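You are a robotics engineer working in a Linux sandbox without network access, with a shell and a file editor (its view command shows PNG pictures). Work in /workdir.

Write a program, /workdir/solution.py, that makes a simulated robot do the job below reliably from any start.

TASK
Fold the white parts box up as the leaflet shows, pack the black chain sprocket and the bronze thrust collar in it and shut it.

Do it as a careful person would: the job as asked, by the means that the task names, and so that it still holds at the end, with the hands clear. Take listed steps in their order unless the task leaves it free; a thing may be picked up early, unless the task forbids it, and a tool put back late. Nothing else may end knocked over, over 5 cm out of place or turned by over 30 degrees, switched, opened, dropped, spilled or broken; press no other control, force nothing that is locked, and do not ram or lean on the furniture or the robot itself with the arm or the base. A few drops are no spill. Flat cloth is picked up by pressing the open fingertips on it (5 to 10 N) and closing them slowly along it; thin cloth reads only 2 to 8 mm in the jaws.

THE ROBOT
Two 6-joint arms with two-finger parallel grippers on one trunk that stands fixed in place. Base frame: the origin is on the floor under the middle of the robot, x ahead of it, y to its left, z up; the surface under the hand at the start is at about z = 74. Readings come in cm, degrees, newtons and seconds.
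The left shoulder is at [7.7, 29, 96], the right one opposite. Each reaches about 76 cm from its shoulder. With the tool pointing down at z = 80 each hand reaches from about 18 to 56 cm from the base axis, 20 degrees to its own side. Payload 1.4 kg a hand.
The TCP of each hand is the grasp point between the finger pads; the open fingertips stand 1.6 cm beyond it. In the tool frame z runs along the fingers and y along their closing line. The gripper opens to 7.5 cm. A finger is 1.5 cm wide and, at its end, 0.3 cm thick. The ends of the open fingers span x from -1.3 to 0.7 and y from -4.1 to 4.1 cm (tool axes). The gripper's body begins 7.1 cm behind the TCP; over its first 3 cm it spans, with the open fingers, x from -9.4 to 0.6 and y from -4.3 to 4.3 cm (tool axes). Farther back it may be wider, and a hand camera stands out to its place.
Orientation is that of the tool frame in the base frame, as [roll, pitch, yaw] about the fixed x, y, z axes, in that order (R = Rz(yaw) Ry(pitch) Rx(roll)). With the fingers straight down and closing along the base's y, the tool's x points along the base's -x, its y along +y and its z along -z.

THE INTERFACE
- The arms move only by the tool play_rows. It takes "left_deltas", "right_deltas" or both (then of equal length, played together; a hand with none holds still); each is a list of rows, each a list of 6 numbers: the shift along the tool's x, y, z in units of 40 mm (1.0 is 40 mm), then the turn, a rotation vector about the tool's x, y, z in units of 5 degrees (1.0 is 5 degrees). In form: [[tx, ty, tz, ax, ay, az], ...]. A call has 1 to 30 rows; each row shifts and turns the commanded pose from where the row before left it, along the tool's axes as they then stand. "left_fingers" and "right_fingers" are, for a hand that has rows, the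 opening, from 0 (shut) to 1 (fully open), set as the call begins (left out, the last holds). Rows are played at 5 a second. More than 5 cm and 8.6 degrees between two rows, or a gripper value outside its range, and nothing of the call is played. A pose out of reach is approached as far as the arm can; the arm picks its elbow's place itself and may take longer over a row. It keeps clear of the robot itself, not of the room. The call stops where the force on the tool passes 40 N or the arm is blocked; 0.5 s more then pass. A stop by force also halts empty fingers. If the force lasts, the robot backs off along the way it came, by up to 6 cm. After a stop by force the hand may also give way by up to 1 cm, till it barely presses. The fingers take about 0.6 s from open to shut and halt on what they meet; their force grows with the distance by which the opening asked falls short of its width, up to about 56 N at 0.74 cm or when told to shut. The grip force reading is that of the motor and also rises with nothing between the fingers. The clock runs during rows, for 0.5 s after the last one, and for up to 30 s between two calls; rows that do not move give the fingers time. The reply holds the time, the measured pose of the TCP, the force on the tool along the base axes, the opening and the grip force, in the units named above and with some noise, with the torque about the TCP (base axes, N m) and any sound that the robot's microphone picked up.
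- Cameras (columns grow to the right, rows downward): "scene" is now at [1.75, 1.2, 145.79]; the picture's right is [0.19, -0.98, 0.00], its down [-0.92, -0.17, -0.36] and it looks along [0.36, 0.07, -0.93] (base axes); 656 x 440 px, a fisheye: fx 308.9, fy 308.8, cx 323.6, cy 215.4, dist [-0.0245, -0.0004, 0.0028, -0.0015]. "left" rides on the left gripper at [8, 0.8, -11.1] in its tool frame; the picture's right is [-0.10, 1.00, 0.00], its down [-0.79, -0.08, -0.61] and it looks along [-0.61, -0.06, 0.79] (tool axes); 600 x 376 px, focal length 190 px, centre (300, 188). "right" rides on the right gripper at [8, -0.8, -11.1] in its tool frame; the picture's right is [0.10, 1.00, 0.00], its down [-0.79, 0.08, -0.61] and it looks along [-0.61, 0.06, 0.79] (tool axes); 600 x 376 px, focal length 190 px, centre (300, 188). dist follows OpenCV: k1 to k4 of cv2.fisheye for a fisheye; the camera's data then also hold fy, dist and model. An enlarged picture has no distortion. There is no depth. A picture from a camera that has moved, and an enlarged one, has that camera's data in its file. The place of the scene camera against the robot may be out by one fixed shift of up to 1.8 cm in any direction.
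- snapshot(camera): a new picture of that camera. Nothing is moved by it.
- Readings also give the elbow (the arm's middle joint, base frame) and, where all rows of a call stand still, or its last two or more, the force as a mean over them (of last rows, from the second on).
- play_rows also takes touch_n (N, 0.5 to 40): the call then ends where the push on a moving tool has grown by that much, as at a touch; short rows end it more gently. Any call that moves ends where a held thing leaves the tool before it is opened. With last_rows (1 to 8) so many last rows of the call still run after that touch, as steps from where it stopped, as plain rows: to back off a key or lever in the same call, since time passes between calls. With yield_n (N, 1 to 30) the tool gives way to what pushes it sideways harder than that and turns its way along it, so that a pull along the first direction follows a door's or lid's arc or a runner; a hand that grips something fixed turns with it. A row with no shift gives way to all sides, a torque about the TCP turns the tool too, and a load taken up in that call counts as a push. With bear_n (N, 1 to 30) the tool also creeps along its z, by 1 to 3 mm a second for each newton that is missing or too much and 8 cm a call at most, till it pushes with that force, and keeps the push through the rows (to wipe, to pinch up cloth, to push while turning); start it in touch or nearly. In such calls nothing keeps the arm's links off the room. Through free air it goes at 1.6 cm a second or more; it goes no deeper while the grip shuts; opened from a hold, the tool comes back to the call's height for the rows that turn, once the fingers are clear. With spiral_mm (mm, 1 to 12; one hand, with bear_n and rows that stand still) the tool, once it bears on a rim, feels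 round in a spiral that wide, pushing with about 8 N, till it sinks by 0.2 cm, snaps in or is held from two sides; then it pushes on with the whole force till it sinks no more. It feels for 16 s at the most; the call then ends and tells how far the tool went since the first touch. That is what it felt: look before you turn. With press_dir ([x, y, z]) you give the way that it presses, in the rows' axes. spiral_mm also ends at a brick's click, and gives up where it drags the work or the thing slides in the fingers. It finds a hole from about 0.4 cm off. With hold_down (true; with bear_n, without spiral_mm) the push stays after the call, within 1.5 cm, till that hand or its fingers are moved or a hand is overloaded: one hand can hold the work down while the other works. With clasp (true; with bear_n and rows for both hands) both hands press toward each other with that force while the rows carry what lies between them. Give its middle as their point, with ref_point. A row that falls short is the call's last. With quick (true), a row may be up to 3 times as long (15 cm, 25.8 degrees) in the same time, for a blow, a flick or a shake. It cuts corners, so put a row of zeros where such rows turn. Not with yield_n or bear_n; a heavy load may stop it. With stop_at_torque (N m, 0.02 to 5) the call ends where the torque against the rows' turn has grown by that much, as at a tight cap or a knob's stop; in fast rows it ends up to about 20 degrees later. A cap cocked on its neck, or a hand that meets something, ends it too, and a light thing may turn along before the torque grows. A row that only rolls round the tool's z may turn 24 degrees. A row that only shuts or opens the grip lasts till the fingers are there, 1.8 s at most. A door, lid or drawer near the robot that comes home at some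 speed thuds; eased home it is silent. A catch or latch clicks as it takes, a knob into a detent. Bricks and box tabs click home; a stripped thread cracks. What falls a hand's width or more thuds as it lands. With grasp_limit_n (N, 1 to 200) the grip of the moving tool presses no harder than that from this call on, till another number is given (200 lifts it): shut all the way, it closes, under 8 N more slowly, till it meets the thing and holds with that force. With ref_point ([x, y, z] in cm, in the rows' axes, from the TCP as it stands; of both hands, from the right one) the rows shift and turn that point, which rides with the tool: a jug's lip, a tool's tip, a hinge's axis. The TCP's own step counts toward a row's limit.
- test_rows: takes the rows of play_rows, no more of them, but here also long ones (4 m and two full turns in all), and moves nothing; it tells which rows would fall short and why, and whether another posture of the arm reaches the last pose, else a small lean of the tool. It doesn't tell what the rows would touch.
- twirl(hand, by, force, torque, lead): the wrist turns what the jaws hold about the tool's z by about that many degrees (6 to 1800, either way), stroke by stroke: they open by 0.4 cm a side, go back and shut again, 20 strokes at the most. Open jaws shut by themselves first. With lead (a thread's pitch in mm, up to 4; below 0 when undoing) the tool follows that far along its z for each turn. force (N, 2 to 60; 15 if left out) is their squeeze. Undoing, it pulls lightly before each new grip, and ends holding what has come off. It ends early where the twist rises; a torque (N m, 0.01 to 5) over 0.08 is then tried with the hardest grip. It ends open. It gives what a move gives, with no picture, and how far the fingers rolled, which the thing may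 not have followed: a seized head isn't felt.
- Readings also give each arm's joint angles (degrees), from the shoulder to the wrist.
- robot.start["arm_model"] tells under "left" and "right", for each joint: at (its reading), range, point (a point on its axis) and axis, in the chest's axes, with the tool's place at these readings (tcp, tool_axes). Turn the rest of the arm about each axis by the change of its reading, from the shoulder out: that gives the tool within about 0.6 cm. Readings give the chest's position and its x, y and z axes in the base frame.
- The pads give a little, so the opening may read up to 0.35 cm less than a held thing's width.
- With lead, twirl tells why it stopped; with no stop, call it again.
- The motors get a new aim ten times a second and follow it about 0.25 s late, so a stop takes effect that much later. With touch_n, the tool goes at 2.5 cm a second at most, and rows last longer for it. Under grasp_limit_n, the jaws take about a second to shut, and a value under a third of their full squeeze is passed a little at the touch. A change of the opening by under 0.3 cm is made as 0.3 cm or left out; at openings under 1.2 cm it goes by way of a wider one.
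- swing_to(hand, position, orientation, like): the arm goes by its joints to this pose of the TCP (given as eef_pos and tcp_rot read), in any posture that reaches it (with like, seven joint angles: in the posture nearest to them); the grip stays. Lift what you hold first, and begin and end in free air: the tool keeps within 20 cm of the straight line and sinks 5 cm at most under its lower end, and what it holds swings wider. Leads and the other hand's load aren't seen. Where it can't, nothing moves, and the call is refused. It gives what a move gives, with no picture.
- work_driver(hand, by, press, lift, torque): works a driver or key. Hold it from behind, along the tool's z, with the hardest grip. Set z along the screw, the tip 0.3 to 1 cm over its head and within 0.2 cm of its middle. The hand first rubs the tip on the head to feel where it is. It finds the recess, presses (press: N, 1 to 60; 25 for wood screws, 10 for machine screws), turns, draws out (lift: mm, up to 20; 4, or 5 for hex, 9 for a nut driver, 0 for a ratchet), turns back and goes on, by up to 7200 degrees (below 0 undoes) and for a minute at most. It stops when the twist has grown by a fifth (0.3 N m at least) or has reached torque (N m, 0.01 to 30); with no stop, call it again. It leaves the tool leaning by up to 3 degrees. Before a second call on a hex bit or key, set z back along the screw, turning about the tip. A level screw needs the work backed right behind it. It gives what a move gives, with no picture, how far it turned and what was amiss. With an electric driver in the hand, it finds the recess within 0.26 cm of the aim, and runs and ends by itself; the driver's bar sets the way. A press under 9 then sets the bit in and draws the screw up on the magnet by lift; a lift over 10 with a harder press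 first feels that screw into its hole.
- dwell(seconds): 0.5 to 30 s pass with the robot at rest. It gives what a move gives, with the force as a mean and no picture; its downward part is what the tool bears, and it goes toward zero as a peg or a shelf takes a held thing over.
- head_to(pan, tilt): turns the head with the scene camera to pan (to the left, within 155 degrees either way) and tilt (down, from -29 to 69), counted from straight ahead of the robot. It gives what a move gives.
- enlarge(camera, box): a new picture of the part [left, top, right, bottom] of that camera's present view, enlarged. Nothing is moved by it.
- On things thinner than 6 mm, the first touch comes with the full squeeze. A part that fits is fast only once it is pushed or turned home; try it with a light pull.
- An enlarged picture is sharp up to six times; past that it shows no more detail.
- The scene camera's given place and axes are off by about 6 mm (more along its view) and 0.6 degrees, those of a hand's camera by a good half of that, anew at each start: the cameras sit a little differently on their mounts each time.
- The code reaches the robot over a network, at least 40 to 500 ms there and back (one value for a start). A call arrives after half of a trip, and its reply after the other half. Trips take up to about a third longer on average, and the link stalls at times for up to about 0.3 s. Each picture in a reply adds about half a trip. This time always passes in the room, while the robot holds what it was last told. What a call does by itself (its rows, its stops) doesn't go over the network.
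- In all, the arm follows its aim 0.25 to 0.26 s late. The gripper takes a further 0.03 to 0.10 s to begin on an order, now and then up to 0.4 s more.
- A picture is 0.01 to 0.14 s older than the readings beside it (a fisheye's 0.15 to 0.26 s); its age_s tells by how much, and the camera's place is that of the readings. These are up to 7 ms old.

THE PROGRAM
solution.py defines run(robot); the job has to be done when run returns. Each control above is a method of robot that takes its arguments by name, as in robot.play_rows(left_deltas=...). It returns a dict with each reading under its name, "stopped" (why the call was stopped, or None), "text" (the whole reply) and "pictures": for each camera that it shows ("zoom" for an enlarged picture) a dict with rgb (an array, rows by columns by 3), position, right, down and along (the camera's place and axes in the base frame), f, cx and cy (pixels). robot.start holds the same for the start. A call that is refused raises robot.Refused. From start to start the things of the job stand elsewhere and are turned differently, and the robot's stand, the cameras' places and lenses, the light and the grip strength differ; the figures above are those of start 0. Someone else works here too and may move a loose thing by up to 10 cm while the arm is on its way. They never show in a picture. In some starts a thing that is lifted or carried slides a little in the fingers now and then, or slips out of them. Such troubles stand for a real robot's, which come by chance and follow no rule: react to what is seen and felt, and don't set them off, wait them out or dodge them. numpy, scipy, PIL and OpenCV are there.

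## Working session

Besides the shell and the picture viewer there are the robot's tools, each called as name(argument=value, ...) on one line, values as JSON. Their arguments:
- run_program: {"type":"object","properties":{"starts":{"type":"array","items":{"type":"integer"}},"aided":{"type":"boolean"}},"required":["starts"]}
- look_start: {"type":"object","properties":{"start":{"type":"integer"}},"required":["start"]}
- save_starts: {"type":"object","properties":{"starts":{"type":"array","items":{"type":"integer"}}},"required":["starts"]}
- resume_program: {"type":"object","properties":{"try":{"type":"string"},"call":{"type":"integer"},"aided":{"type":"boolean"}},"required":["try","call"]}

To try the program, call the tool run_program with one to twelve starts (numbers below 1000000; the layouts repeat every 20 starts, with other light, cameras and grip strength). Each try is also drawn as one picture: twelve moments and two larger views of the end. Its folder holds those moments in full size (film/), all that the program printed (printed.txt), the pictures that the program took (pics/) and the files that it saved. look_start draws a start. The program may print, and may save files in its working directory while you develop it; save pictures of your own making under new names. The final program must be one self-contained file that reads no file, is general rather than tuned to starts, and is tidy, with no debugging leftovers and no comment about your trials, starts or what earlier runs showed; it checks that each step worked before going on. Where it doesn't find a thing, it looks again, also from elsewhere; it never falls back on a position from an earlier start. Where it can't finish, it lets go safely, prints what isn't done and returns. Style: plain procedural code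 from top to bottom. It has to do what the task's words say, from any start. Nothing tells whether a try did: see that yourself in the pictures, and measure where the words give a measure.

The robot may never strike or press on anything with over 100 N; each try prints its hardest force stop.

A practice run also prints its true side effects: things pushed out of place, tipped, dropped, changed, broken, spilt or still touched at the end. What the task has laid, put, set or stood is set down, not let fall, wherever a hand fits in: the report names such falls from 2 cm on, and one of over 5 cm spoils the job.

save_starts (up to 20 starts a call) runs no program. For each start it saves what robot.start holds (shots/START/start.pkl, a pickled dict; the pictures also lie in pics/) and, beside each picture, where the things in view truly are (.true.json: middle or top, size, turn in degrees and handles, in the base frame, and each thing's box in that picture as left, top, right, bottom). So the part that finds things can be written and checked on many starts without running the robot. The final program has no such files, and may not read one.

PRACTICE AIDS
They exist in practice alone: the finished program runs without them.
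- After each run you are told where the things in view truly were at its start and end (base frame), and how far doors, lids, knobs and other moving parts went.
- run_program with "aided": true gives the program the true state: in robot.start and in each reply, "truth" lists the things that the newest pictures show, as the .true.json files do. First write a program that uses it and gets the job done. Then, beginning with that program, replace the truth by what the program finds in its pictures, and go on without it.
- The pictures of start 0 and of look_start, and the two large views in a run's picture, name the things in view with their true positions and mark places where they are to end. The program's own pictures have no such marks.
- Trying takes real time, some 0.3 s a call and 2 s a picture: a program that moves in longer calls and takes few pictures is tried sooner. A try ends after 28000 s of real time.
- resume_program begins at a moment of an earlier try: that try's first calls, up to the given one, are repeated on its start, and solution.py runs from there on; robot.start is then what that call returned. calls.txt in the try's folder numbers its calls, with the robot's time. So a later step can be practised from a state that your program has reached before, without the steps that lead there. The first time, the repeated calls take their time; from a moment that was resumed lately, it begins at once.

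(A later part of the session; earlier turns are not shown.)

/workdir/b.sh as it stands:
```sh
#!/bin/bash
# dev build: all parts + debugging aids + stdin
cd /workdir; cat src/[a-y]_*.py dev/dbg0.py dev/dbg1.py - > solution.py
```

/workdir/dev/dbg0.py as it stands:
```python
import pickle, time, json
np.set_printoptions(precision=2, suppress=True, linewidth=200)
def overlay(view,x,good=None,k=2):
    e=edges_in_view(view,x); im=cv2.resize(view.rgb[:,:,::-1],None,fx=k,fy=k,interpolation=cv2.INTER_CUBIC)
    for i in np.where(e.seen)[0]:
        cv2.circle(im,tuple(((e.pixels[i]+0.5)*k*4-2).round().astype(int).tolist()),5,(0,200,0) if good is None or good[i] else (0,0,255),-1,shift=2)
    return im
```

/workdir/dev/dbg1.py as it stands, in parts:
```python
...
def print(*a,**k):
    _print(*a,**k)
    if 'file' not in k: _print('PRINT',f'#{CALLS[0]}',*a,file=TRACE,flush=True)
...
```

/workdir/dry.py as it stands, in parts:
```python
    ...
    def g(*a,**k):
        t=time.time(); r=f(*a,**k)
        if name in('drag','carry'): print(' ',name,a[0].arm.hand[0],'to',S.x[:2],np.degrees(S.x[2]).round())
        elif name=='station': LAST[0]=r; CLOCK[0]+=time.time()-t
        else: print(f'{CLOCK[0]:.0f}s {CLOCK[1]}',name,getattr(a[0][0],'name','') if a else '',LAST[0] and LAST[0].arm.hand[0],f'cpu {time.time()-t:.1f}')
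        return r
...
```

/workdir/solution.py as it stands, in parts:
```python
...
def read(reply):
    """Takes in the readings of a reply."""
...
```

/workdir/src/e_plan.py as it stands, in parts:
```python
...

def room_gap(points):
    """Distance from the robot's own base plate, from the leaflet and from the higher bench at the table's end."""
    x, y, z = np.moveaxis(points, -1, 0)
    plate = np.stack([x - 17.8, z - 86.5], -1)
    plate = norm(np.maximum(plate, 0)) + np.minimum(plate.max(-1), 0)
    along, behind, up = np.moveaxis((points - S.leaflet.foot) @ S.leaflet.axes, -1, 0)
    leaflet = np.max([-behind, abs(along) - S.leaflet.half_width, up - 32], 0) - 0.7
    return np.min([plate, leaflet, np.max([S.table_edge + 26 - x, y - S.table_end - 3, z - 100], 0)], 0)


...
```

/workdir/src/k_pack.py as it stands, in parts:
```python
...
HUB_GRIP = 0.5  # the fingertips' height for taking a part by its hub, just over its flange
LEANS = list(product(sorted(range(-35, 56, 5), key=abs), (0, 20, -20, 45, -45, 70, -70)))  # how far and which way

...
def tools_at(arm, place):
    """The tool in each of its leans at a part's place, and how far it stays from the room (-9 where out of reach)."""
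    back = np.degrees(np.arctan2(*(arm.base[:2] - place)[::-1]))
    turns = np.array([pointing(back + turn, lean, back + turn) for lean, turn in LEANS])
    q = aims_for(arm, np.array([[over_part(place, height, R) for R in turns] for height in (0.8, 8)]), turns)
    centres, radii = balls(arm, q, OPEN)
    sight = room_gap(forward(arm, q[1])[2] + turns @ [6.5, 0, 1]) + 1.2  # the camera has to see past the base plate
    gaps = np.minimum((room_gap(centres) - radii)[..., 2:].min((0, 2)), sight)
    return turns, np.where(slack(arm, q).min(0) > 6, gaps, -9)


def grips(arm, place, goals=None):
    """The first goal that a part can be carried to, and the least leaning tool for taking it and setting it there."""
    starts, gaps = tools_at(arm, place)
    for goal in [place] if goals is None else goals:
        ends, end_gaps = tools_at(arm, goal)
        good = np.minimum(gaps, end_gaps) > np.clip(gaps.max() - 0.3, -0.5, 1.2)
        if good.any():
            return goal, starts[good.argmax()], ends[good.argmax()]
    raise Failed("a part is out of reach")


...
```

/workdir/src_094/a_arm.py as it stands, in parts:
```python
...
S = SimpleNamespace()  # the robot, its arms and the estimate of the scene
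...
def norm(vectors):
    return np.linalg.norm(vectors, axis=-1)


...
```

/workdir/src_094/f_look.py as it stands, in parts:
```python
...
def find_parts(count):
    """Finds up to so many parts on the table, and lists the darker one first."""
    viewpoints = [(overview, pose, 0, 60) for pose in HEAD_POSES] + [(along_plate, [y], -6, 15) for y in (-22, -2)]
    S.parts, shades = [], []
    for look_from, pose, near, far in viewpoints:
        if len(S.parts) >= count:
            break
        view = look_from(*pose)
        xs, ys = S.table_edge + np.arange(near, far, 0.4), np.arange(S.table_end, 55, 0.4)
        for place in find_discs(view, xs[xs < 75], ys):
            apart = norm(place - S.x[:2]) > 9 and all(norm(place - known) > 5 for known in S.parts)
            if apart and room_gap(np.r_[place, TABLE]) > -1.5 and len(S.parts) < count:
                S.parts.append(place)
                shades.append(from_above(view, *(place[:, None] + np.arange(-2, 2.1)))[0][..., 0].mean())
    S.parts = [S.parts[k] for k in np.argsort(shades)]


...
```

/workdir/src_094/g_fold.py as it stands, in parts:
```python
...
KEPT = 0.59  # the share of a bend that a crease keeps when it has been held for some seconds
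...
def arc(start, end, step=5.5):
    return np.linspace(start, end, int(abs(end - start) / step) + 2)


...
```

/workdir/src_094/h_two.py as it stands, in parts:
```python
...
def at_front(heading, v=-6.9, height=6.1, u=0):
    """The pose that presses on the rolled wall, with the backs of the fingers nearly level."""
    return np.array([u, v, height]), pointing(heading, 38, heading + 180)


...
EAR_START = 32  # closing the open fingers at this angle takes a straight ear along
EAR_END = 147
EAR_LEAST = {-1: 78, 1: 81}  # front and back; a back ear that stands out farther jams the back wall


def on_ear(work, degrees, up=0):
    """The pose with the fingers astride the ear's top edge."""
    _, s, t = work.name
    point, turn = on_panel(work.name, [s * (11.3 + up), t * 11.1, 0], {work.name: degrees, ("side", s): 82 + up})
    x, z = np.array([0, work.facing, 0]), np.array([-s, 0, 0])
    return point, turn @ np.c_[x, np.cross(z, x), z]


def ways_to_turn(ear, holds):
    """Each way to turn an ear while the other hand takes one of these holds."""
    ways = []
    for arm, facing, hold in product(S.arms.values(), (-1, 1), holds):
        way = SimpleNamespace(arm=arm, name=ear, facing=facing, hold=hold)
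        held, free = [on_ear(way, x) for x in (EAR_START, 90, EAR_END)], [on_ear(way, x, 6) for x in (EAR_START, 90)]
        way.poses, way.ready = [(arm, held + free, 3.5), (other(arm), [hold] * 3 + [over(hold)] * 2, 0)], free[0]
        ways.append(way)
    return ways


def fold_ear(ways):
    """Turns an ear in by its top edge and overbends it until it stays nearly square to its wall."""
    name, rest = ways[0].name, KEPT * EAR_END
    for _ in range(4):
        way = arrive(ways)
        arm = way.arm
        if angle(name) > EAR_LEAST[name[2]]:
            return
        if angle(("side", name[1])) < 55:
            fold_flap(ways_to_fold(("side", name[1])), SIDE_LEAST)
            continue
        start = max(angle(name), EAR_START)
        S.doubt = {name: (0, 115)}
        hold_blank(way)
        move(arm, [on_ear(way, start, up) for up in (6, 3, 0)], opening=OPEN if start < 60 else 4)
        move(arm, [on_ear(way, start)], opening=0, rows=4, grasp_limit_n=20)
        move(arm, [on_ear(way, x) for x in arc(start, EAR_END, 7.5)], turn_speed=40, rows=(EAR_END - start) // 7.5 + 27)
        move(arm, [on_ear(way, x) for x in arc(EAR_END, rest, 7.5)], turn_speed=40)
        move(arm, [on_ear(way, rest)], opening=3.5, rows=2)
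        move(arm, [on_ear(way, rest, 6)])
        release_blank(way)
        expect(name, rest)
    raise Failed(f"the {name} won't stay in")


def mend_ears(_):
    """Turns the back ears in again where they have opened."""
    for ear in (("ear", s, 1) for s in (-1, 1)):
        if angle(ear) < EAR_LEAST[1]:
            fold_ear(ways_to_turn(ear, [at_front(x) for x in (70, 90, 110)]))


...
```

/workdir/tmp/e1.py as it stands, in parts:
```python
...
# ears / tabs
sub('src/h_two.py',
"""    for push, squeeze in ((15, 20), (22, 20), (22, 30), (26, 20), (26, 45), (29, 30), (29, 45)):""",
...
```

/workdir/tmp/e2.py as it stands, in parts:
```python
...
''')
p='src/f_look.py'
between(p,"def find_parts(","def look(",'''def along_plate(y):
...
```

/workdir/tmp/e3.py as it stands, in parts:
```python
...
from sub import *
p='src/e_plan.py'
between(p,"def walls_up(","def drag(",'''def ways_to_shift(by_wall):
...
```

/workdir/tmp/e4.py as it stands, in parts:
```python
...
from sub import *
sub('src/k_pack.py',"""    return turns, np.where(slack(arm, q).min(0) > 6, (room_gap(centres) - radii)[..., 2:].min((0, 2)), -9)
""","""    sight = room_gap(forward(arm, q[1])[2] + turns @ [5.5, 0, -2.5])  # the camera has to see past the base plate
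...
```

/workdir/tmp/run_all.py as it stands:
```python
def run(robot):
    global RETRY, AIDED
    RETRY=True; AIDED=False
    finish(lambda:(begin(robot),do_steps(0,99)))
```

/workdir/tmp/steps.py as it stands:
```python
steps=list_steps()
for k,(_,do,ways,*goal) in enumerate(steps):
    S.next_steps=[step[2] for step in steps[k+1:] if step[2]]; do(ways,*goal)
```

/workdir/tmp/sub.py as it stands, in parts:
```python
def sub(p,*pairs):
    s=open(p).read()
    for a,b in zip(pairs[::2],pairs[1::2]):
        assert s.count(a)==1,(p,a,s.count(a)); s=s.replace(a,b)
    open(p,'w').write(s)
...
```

```bash
cd /workdir && export OMP_NUM_THREADS=1 && python3 dry.py 11 "
arm=S.arms['right']; print(np.degrees(arm.limits).round().T)
for place in (np.array([52,-33.]),np.array([46,-35.5]),np.array([57,-35.])):
  print(place)
  back = np.degrees(np.arctan2(*(arm.base[:2] - place)[::-1]))
  for turn in (-110,-90,-70,-45,-20,0,20,45,70,90):
    row=''
    for lean in range(-45,56,10):
      R=pointing(back+turn,lean,back+turn)
      q=aims_for(arm,np.array([over_part(place,h,R) for h in (0.8,8)]),R[None].repeat(2,0)); c,r=balls(arm,q,OPEN); g=(room_gap(c)-r)[...,2:]
      row+=f' {slack(arm,q).min():4.0f}/{g.min():4.1f}({g.min(0).argmin()+2:2d})'
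    print(f'{turn:4d}',row)
" 2>&1 | tail -70
```

```text
parts [[37.0, -6.0], [27.0, -12.0]] [[50.0, -26.0], [29.0, -33.0]] 94
[[-148.  -88.    2.  -88.    2. -118.]
 [ 173.  118.  175.   88.  178.  118.]]
[ 52. -33.]
-110    25/-8.2(18)   23/-8.2(12)   21/-8.2(14)   18/-8.2(16)   15/-8.4(18)   11/-7.4(18)    5/-6.2(18)   -1/-4.9(18)  -20/-3.4(18)  -28/-2.0(18)  -37/-1.0(18)
 -90   -14/-11.3(14)    7/-11.5(16)   16/-11.4(18)   22/-10.2(18)   25/-8.3(22)   25/-6.4(18)   24/-5.1(18)   20/-3.6(18)   12/-2.0(18)   -0/-0.5(18)  -26/ 0.7( 4)
 -70   -24/-12.4(38)  -17/-12.8(38)  -14/-11.2(38)    4/-10.1(21)   17/-7.7(21)   26/-6.6(20)   32/-5.0(20)   36/-4.1(19)   36/-3.0(19)   29/-1.5(19)   18/-0.3(19)
 -45   -31/-11.3(38)  -24/-9.7(33)  -17/-8.5(33)  -14/-9.3(20)    7/-8.7(19)   26/-7.4(19)   40/-6.4(19)   53/-5.3(19)   59/-4.1(19)   49/-3.0(19)   38/-2.0(19)
 -20   -34/-5.9(39)  -27/-6.0(20)  -20/-6.8(19)  -14/-6.8(19)  -14/-6.6(19)   26/-5.9(19)   46/-5.4(19)   63/-4.8(19)   57/-4.2(19)   43/-3.6(19)   29/-3.0(19)
   0   -35/-3.0(19)  -28/-3.2(19)  -21/-3.4(19)  -14/-3.6(19)  -14/-3.7(19)   26/-3.7(19)   47/-3.6(19)   66/-3.5(19)   54/-3.4(19)   38/-3.3(19)   23/-3.2(19)
  20   -34/-1.5(15)  -27/-2.0(13)  -20/-2.1(13)  -14/-2.4(13)  -14/-2.7(13)   26/-3.1(13)   46/-3.8(13)   63/-3.8(13)   57/-3.9(17)   43/-3.9(13)   29/-4.0(13)
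  45   -31/-1.3( 3)  -24/-1.1( 3)  -17/-1.0(35)  -14/-2.3(35)    7/-2.5(35)   26/-2.3(13)   40/-3.8(13)   53/-5.4(13)   59/-5.6(15)   49/-5.6(17)   38/-4.7(29)
  70   -24/ 0.3( 3)  -17/ 0.6(35)  -14/-1.4(35)    4/-3.6(35)   17/-4.9(35)   26/-4.1(35)   32/-3.8(37)   36/-5.5(29)   36/-7.3(13)   29/-8.1(15)   18/-7.5(17)
  90   -14/ 2.3( 3)    7/ 0.8(35)   16/-1.7(35)   22/-4.1(35)   25/-6.4(35)   25/-7.4(35)   24/-7.3(35)   20/-7.2(35)   12/-7.8(29)   -0/-10.2(29)  -26/-10.6(13)
[ 46.  -35.5]
-110    29/-4.1( 6)   26/-4.2(12)   23/-4.5(12)   20/-4.9(12)   16/-4.5(12)   11/-4.7(14)    5/-4.6(16)   -2/-4.5(18)  -10/-4.5(16)  -19/-4.8(18)  -38/-3.6(18)
 -90     8/-5.6(14)   20/-5.6(14)   27/-5.6(14)   32/-5.7(14)   34/-5.6(14)   31/-5.6(16)   25/-5.5(18)   18/-5.6(18)   10/-4.9(18)   -0/-3.4(18)  -13/-2.1( 4)
 -70   -25/-10.1(46)   -8/-9.4(18)    9/-9.0(18)   21/-8.6(18)   29/-8.2(18)   36/-7.4(18)   40/-6.1(18)   40/-4.7(18)   34/-3.1(18)   25/-1.6(18)   12/-0.7( 4)
 -45   -31/-11.6(46)  -24/-12.5(38)  -18/-11.9(38)    7/-10.0(38)   23/-7.7(38)   36/-6.2(21)   48/-5.2(21)   58/-4.1(21)   55/-2.7(21)   47/-1.3(21)   36/-0.0(21)
 -20   -34/-9.8(38)  -27/-9.2(38)  -21/-9.1(20)   -6/-9.7(20)   19/-8.5(20)   37/-6.8(20)   53/-5.3(20)   57/-3.7(19)   43/-2.3(19)   30/-1.2(21)   17/-0.5( 5)
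   0   -35/-5.1(20)  -28/-6.5(19)  -21/-6.9(19)  -14/-7.2(19)   18/-6.9(19)   37/-6.7(19)   54/-6.5(19)   55/-5.8(19)   40/-4.3(19)   25/-2.8(19)   10/-2.0( 5)
  20   -34/-3.6(17)  -27/-4.2(15)  -21/-4.9(13)   -6/-4.7(13)   19/-4.8(15)   37/-5.0(15)   53/-4.7(17)   57/-5.0(17)   43/-4.8(19)   30/-4.5(19)   17/-3.3( 5)
  45   -31/-2.6( 7)  -24/-3.1( 3)  -18/-3.2( 3)    7/-3.4(13)   23/-4.0(13)   36/-4.5(13)   48/-4.1(15)   58/-4.4(15)   55/-4.1(15)   47/-4.4(17)   36/-4.3(19)
  70   -25/-1.9( 3)   -8/-1.7( 3)    9/-1.8( 3)   21/-1.8( 3)   29/-2.1(13)   36/-3.5(13)   40/-4.4(13)   40/-4.7(13)   34/-4.6(13)   25/-4.4(13)   12/-4.8(15)
  90     8/-0.5( 3)   20/-1.7(35)   27/-1.5(35)   32/-1.3(35)   34/-0.9(35)   31/-2.1(29)   25/-4.5(29)   18/-5.5(13)   10/-5.4(15)   -0/-5.4(19)  -13/-4.9(13)
[ 57. -35.]
-110    23/-12.0(12)   21/-12.2(14)   19/-12.1(16)   17/-11.8(18)   14/-10.7(18)   10/-9.5(18)  -14/-8.3(18)  -14/-6.9(18)  -19/-5.5(18)  -26/-4.3(18)  -35/-3.4(18)
 -90   -14/-13.4(38)  -14/-14.7(38)  -14/-13.9(18)  -14/-12.2(18)    4/-10.3(18)    7/-8.6(18)    6/-7.2(18)   -4/-5.8(18)  -14/-4.2(18)  -14/-2.7(18)  -23/-1.5( 4)
 -70   -23/-12.3(38)  -16/-13.4(38)  -14/-12.2(38)  -14/-11.1(21)  -14/-10.0(20)   -1/-9.1(19)   18/-7.8(19)   26/-6.4(19)   29/-4.9(19)   28/-3.4(19)   22/-2.1(19)
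 -45   -30/-11.1(38)  -23/-9.9(33)  -16/-9.1(38)  -14/-10.1(20)  -14/-10.1(19)  -14/-9.5(19)   28/-8.4(19)   43/-7.3(19)   55/-6.1(19)   50/-4.9(19)   39/-3.9(19)
 -20   -34/-7.2(39)  -27/-7.1(20)  -19/-8.0(19)  -14/-8.2(19)  -14/-8.1(19)  -14/-8.1(19)   31/-7.5(19)   50/-6.9(19)   64/-6.2(19)   56/-5.6(19)   41/-5.0(19)
   0   -35/-4.4(19)  -27/-4.7(19)  -20/-5.0(19)  -14/-5.3(19)  -14/-5.6(19)  -14/-5.9(19)   31/-5.8(19)   51/-5.7(19)   66/-5.5(19)   51/-5.4(19)   35/-5.2(19)
  20   -34/-2.9(15)  -27/-3.2(15)  -19/-3.9(13)  -14/-4.1(13)  -14/-4.5(13)  -14/-5.1(13)   31/-5.7(13)   50/-6.3(13)   64/-6.4(15)   56/-6.7(17)   41/-5.9(13)
  45   -30/-2.8( 7)  -23/-3.2( 3)  -16/-2.8( 3)  -14/-3.3(35)  -14/-4.6(35)  -14/-5.6(35)   28/-5.9(13)   43/-7.4(13)   55/-9.0(13)   50/-8.9(15)   39/-8.2(38)
  70   -23/-2.3( 3)  -16/-1.9(35)  -14/-3.7(35)  -14/-5.7(35)  -14/-7.6(35)   -1/-8.8(35)   18/-8.1(35)   26/-7.8(37)   29/-9.5(29)   28/-11.8(13)   22/-11.7(38)
  90   -14/-0.1( 3)  -14/-1.3(35)  -14/-3.7(35)  -14/-6.1(35)    4/-8.3(35)    7/-10.4(35)    6/-11.9(35)   -4/-11.9(35)  -14/-11.8(35)  -14/-11.8(35)  -23/-12.5(38)
```

```bash
cd /workdir && export OMP_NUM_THREADS=1 && cat tmp/sub.py && python3 - <<'E'
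import sys; sys.path.insert(0,'tmp')
from sub import *
sub('src/e_plan.py','''def room_gap(points):
    """Distance from the robot's own base plate, from the leaflet and from the higher bench at the table's end."""
    x, y, z = np.moveaxis(points, -1, 0)
    plate = np.stack([x - 17.8, z - 86.5], -1)
    plate = norm(np.maximum(plate, 0)) + np.minimum(plate.max(-1), 0)
''','''def plate_gap(points):
    """Distance from the robot's own base plate."""
    beyond = points[..., ::2] - [17.8, 86.5]
    return norm(np.maximum(beyond, 0)) + np.minimum(beyond.max(-1), 0)


def room_gap(points):
    """Distance from the base plate, from the leaflet and from the top of the higher bench at the table's end."""
    x, y, z = np.moveaxis(points, -1, 0)
''')
sub('src/e_plan.py','''    return np.min([plate, leaflet, np.max([S.table_edge + 26 - x, y - S.table_end - 3, z - 100], 0)], 0)''',
'''    bench = np.max([S.table_edge + 26 - x, y - S.table_end - 3, abs(z - 91) - 9], 0)
    return np.min([plate_gap(points), leaflet, bench], 0)''')
sub('src/k_pack.py','(0, 20, -20, 45, -45, 70, -70)))  # how far and which way','(0, 20, -20, 45, -45, 70, -70, 90)))  # how far, which way')
sub('src/k_pack.py','sight = room_gap(','sight = plate_gap(')
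sub('src/k_pack.py','np.clip(gaps.max() - 0.3, -0.5, 1.2)','np.clip(gaps.max() - 0.3, -2.5, 1.2)')
sub('src/f_look.py','np.arange(S.table_end, 55, 0.4)','np.arange(S.table_end - 3, 55, 0.4)') if False else None
E
cat > tmp/map.py <<'E'
arm=S.arms['right']; print(S.table_edge,S.table_end,arm.base)
for y in S.table_end+np.arange(14,1,-1.5):
  row=''
  for x in np.arange(34,66,3):
    try:
      p=np.array([x,y],float); g=grips(arm,p); t,gaps=tools_at(arm,p); k=np.argmin(abs(t-g[1]).sum((1,2))); row+=f'{LEANS[k][0]:5d}/{LEANS[k][1]:3d}/{gaps[k]:4.1f}'
    except Failed:
      t,gaps=tools_at(arm,np.array([x,y],float)); row+='            X' if gaps.max()>-9 else '            R'
  print(f'{y:5.1f}',row)
print('     ',''.join(f'{x:13d}' for x in np.arange(34,66,3)))
E
for n in 11 4 1; do python3 dry.py $n "exec(open('tmp/map.py').read())"; done
```

```text
def sub(p,*pairs):
    s=open(p).read()
    for a,b in zip(pairs[::2],pairs[1::2]):
        assert s.count(a)==1,(p,a,s.count(a)); s=s.replace(a,b)
    open(p,'w').write(s)
def between(p,a,b,new):
    s=open(p).read(); i=s.index(a); j=s.index(b,i) if b else len(s); open(p,'w').write(s[:i]+new+s[j:])
parts [[37.0, -6.0], [27.0, -12.0]] [[50.0, -26.0], [29.0, -33.0]] 94
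20.0 -39.0 [  6. -30.  96.]
-25.0     0/  0/ 6.0    0/  0/ 5.4    0/  0/ 5.0    0/  0/ 5.0    0/  0/ 5.0    0/  0/ 5.0    0/  0/ 5.0   -5/ 90/ 1.7   10/  0/ 4.7   20/  0/ 4.5   25/  0/ 4.4
-26.5     0/  0/ 4.2    0/  0/ 3.8    0/  0/ 3.5    0/  0/ 3.4    0/  0/ 3.4    0/  0/ 3.4    0/  0/ 3.4    5/  0/ 3.3   10/  0/ 3.3   20/  0/ 3.1   25/  0/ 3.1
-28.0     0/  0/ 2.5    0/  0/ 2.2    0/  0/ 2.1    0/  0/ 1.9    0/  0/ 1.9    0/  0/ 1.9    0/  0/ 1.9    5/  0/ 1.8   10/  0/ 1.8   20/  0/ 1.7   25/  0/ 1.7
-29.5     0/  0/ 2.0    0/ 20/ 2.8    0/ 20/ 1.8    0/ 45/ 2.3    0/ 45/ 2.2    5/ 45/ 1.4  -25/ 90/ 1.8  -25/ 90/ 1.8   45/-70/ 1.7   45/-70/ 1.7   55/-45/ 1.3
-31.0     0/  0/ 2.1    0/ 45/ 2.4    0/ 70/ 2.5    0/ 70/ 2.5    5/ 70/ 1.2  -30/ 90/ 1.6  -30/ 90/ 1.6   55/-70/ 1.6   55/-70/ 1.5   55/-70/ 1.5   55/-45/-0.1
-32.5     0/  0/ 2.1    0/ 45/ 1.9    0/ 90/ 2.5    0/ 90/ 1.6  -35/ 90/ 1.3  -35/ 90/ 1.3  -35/ 90/ 1.3   55/-70/ 0.2   55/-70/ 0.2   55/-70/ 0.2   55/-45/-1.6
-34.0     0/  0/ 2.2    0/ 70/ 1.7  -10/ 90/ 1.4  -10/ 90/ 1.5   55/-45/ 1.4  -35/ 90/-0.2  -35/ 90/-0.2   55/-70/-1.2   55/-70/-1.2   55/-70/-1.2            X
-35.5     0/  0/ 1.6    0/ 70/ 1.3  -30/ 90/ 1.3   50/-20/ 1.7   55/-45/-0.0   55/-70/-0.6  -35/ 90/-1.7            X            X            X            X
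-37.0     0/ 20/ 1.7    0/-70/ 1.6   35/  0/ 1.5   50/  0/ 1.2   55/-20/-0.7   55/-45/-1.5            X            X            X            X            X
                 34           37           40           43           46           49           52           55           58           61           64
parts [[47.0, -11.0], [56.0, 2.0]] [[36.0, -24.0], [48.0, -16.0]] 94
20.0 -29.5 [  6. -30.  96.]
-15.5     0/  0/ 6.9    0/  0/ 5.6    0/  0/ 5.5    0/  0/ 5.4    0/  0/ 5.0    0/  0/ 4.8   -5/ 70/ 1.7   10/  0/ 3.3   15/  0/ 2.5   25/  0/ 2.8   30/  0/ 2.4
-17.0     0/  0/ 5.6    0/  0/ 5.0    0/  0/ 3.9    0/  0/ 3.9    0/  0/ 3.8    0/  0/ 3.8    5/  0/ 3.3  -10/ 90/ 1.5   15/  0/ 2.5   20/  0/ 1.8   30/  0/ 1.5
-18.5     0/  0/ 4.5    0/  0/ 3.3    0/  0/ 2.4    0/  0/ 2.3    0/  0/ 2.2    0/  0/ 2.2    5/  0/ 1.9   10/  0/ 1.6   15/  0/ 1.4   25/-20/ 1.2   30/-20/ 1.3
-20.0     0/  0/ 3.4    0/  0/ 2.4    0/  0/ 1.5    0/ 20/ 1.6    0/ 20/ 1.5    0/ 20/ 1.5  -25/ 90/ 1.9   50/-70/ 1.7   50/-70/ 1.7   55/-45/ 0.9   55/-45/ 0.9
-21.5     0/  0/ 1.5    0/ 20/ 2.1    0/ 20/ 1.3    0/ 45/ 1.7    0/ 45/ 1.6  -30/ 90/ 1.6  -30/ 90/ 1.6   55/-70/ 0.8   55/-70/ 0.8   50/-70/ 0.3   55/-45/-0.5
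-23.0     0/ 20/ 3.0    0/ 20/ 1.3    0/ 70/ 2.2    0/ 70/ 2.1  -35/ 90/ 1.3  -35/ 90/ 1.3  -30/ 90/ 0.1   55/-70/-0.6   55/-70/-0.6   50/-70/-1.1   55/-45/-2.0
-24.5     0/  0/ 1.3    0/ 45/ 1.7    0/ 90/ 1.8  -15/ 70/ 1.4   55/-70/ 1.6  -35/ 90/-0.2  -35/ 90/-0.2   55/-70/-2.0   55/-70/-2.0   55/-70/-1.9            X
-26.0     0/  0/ 1.5    0/ 70/ 2.0  -15/ 90/ 1.3   50/-20/ 1.5   55/-70/ 0.1   55/-70/-1.1  -35/ 90/-1.7            X            X            X            X
-27.5     0/  0/ 1.7    0/ 70/ 2.0  -30/ 90/ 1.3  -25/ 90/ 0.9   55/-20/-0.7   55/-70/-1.4            X            X            X            X            X
                 34           37           40           43           46           49           52           55           58           61           64
parts [[53.0, -17.0], [38.0, -14.0]] [[50.0, -33.0], [40.0, -33.0]] 95
23.5 -50.0 [  6. -30.  96.]
-36.0     0/  0/ 6.4    0/  0/ 3.7    0/  0/ 3.4    0/  0/ 3.5    0/  0/ 3.6    0/  0/ 3.7    0/  0/ 3.8    0/ 70/ 1.5   10/  0/ 4.0   20/  0/ 4.2   25/  0/ 4.3
-37.5     0/  0/ 5.8    0/  0/ 3.6    0/  0/ 1.6    0/  0/ 1.7    0/  0/ 1.8    0/  0/ 1.9    0/  0/ 2.0    5/  0/ 2.2   15/  0/ 2.4   20/  0/ 2.6   25/  0/ 2.7
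-39.0     0/  0/ 5.9    0/  0/ 3.1    0/ 20/ 2.3    0/ 20/ 2.2    0/ 20/ 1.9    0/ 20/ 1.9    0/ 20/ 1.9   10/ 20/ 1.6   15/ 20/ 1.4   35/  0/ 1.3   35/  0/ 1.3
-40.5     0/  0/ 5.2    0/  0/ 3.0    0/ 45/ 2.9    0/ 45/ 2.1    0/ 45/ 1.2    0/ 45/ 1.3    0/ 45/ 1.3   40/-70/ 1.8   40/-70/ 1.8   50/-45/ 1.4   50/-45/ 1.4
-42.0     0/  0/ 4.9    0/  0/ 3.1    0/ 45/ 1.8    0/ 90/ 2.7    0/ 70/ 1.2    0/ 70/ 1.3  -30/ 90/ 1.6   45/-70/ 1.2   50/-70/ 1.8   55/-45/ 0.5   55/-45/ 0.4
-43.5     0/  0/ 4.3    0/  0/ 1.9    0/ 70/ 2.2   -5/ 90/ 1.5   -5/ 90/ 1.7  -35/ 90/ 1.3   55/-70/ 1.2   55/-70/ 1.2   55/-70/ 1.1   55/-45/-0.9   55/-45/-1.0
-45.0     0/  0/ 4.3    0/  0/ 1.5    0/ 70/ 1.5   30/  0/ 2.0  -35/ 90/ 1.3   55/-45/ 1.5   55/-70/ 0.2   55/-70/-0.2   55/-70/-0.3   55/-45/-2.3   55/-45/-2.4
-46.5     0/  0/ 4.3    0/  0/ 1.3    0/-70/ 3.2   35/  0/ 1.5   45/  0/ 1.5   55/  0/-0.1   55/-45/-0.6   55/-70/-1.6   55/-70/-1.7            X            X
-48.0     0/  0/ 4.3    0/  0/ 1.3    0/-70/ 3.3   30/ 20/ 1.3   55/  0/ 1.5   55/  0/-0.1   55/-45/-1.5            X            X            X            X
                 34           37           40           43           46           49           52           55           58           61           64
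```

```bash
cd /workdir && export OMP_NUM_THREADS=1 && python3 - <<'E'
import sys; sys.path.insert(0,'tmp')
from sub import *
sub('src/h_two.py','''EAR_END = 147
EAR_LEAST = {-1: 78, 1: 81}  # front and back; a back ear that stands out farther jams the back wall
''','''EAR_END = {-1: 147, 1: 151}  # how far the front and the back ears are overbent
EAR_LEAST = {-1: 78, 1: 81}  # a back ear that stands out farther jams the back wall
''',
'''        held, free = [on_ear(way, x) for x in (EAR_START, 90, EAR_END)], [on_ear(way, x, 6) for x in (EAR_START, 90)]
''','''        held = [on_ear(way, x) for x in (EAR_START, 90, EAR_END[ear[2]])]
        free = [on_ear(way, x, 6) for x in (EAR_START, 90)]
''',
'''    name, rest = ways[0].name, KEPT * EAR_END
''','''    name = ways[0].name
    end, rest = EAR_END[name[2]], KEPT * EAR_END[name[2]]
''',
'''arc(start, EAR_END, 7.5)], turn_speed=40, rows=(EAR_END - start) // 7.5 + 27)''','''arc(start, end, 7.5)], turn_speed=40, rows=(end - start) // 7.5 + 27)''',
'''arc(EAR_END, rest, 7.5)''','''arc(end, rest, 7.5)''',
'''[at_front(x) for x in (70, 90, 110)]''','''[at_front(x, u=-4.5 * ear[1]) for x in (70, 90, 110)]''')
E
for e in 147 151; do python3 dry.py 2 "
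EAR_END[1]=$e
for nm,a in ((('side',1),80),(('side',-1),80),('inner',18),(('ear',1,-1),85),(('ear',-1,-1),85)): S.x[SLOT[nm]]=np.radians(a)
for s in (1,-1): survey(ways_to_turn(('ear',s,1),on_blank(-10.5,-30)))
"; done; head -c 900 runs/094_start65/calls.txt; cat runs/094_start65/printed.txt; grep -n -c . runs/094_start65/calls.txt; ls runs/094_start65/pics/*.png | sed 's/.*\///' | tr '\n' ' '
```

```text
parts [[61.0, -10.0], [41.0, -18.0]] [[50.0, -27.0], [40.0, -33.0]] 94
  n>1 537 of 1084 best [35. -3.] 0.0 4.6
  n>1 724 of 1084 best [ 35. -12.] 0.0 1.9
parts [[61.0, -10.0], [41.0, -18.0]] [[50.0, -27.0], [40.0, -33.0]] 94
  n>1 534 of 1084 best [36.5 -3. ] 0.0 4.2
  n>1 714 of 1084 best [ 35. -12.] 0.0 2.1
1 1.1 s swing_to
2 2.0 s swing_to
3 3.2 s head_to
4 3.3 s snapshot
5 6.4 s head_to
6 6.5 s snapshot
7 8.3 s play_rows
8 8.4 s snapshot
9 11.6 s play_rows
10 11.7 s snapshot
11 15.6 s play_rows
12 15.7 s snapshot
13 19.2 s play_rows
14 19.3 s snapshot
15 21.4 s play_rows
16 24.6 s play_rows
17 24.8 s snapshot
18 28.1 s play_rows
19 28.2 s snapshot
20 32.0 s play_rows
21 32.1 s snapshot
22 35.9 s play_rows
23 36.0 s snapshot
24 39.8 s play_rows
25 43.4 s play_rows
26 43.5 s snapshot
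27 45.0 s play_rows
28 45.1 s snapshot
29 46.6 s play_rows
30 47.9 s play_rows
31 52.5 s play_rows
32 54.3 s play_rows
33 55.5 s play_rows
34 57.3 s play_rows
35 58.5 s play_rows
36 59.9 s play_rows
37 60.9 s play_rows
38 64.1 s play_rows
39 65.2 s play_rows
40 66.2 s play_rows
41 67.2 s play_rows
42 68.4 s play_rows
43 69.6 s play_rows
44 70.8 s play_rows
45 73.2 s play_rows
46 75.2 s play_rows
47 78.7 s play_the tabs haven't clicked; trying again
the tabs haven't clicked; trying again
the tabs haven't clicked; trying again
the tabs haven't clicked; trying again
the tabs haven't clicked; trying again
The box is folded, packed and shut.
946
000_left.png 000_right.png 000_scene.png 004_scene.png 006_scene.png 008_left.png 011_left.png 013_left.png 016_left.png 020_right.png 022_right.png 025_right.png 027_right.png 031_right.png 034_right.png 059_right.png 062_right.png 092_left.png 1002_right.png 1004_right.png 103_left.png 118_left.png 120_left.png 136_left.png 152_left.png 168_left.png 181_left.png 193_left.png 205_left.png 207_left.png 214_left.png 219_right.png 221_right.png 227_right.png 229_right.png 239_right.png 251_right.png 265_right.png 279_right.png 291_right.png 293_right.png 300_right.png 302_right.png 320_right.png 323_right.png 339_right.png 342_left.png 359_left.png 361_left.png 378_left.png 381_right.png 384_left.png 451_scene.png 453_scene.png 455_right.png 458_left.png 485_scene.png 487_scene.png 489_right.png 492_left.png 560_scene.png 562_scene.png 564_right.png 567_left.png 593_scene.png 595_scene.png 597_right.png 600_left.png 661_scene.png 663_scene.png 665_right.png 668_left.png 729_left.png 743_left.png 757_left.png 771_left.png 783_left.png 786_left.png 792_left.png 794_left.png 805_left.png 819_left.png 832_left.png 843_left.png 855_left.png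 857_left.png 868_left.png 881_left.png 895_left.png 899_right.png 900_right.png 902_right.png 904_right.png 927_right.png 928_right.png 930_right.png 932_right.png 955_right.png 956_right.png 958_right.png 964_right.png 967_left.png 972_left.png 980_left.png 989_right.png 998_right.png 
```

```bash
cd /workdir && cp -r src src_095 && ./b.sh < tmp/run_all.py && python3 -c "import ast;ast.parse(open('solution.py').read())"
```

```text
(no output)
```

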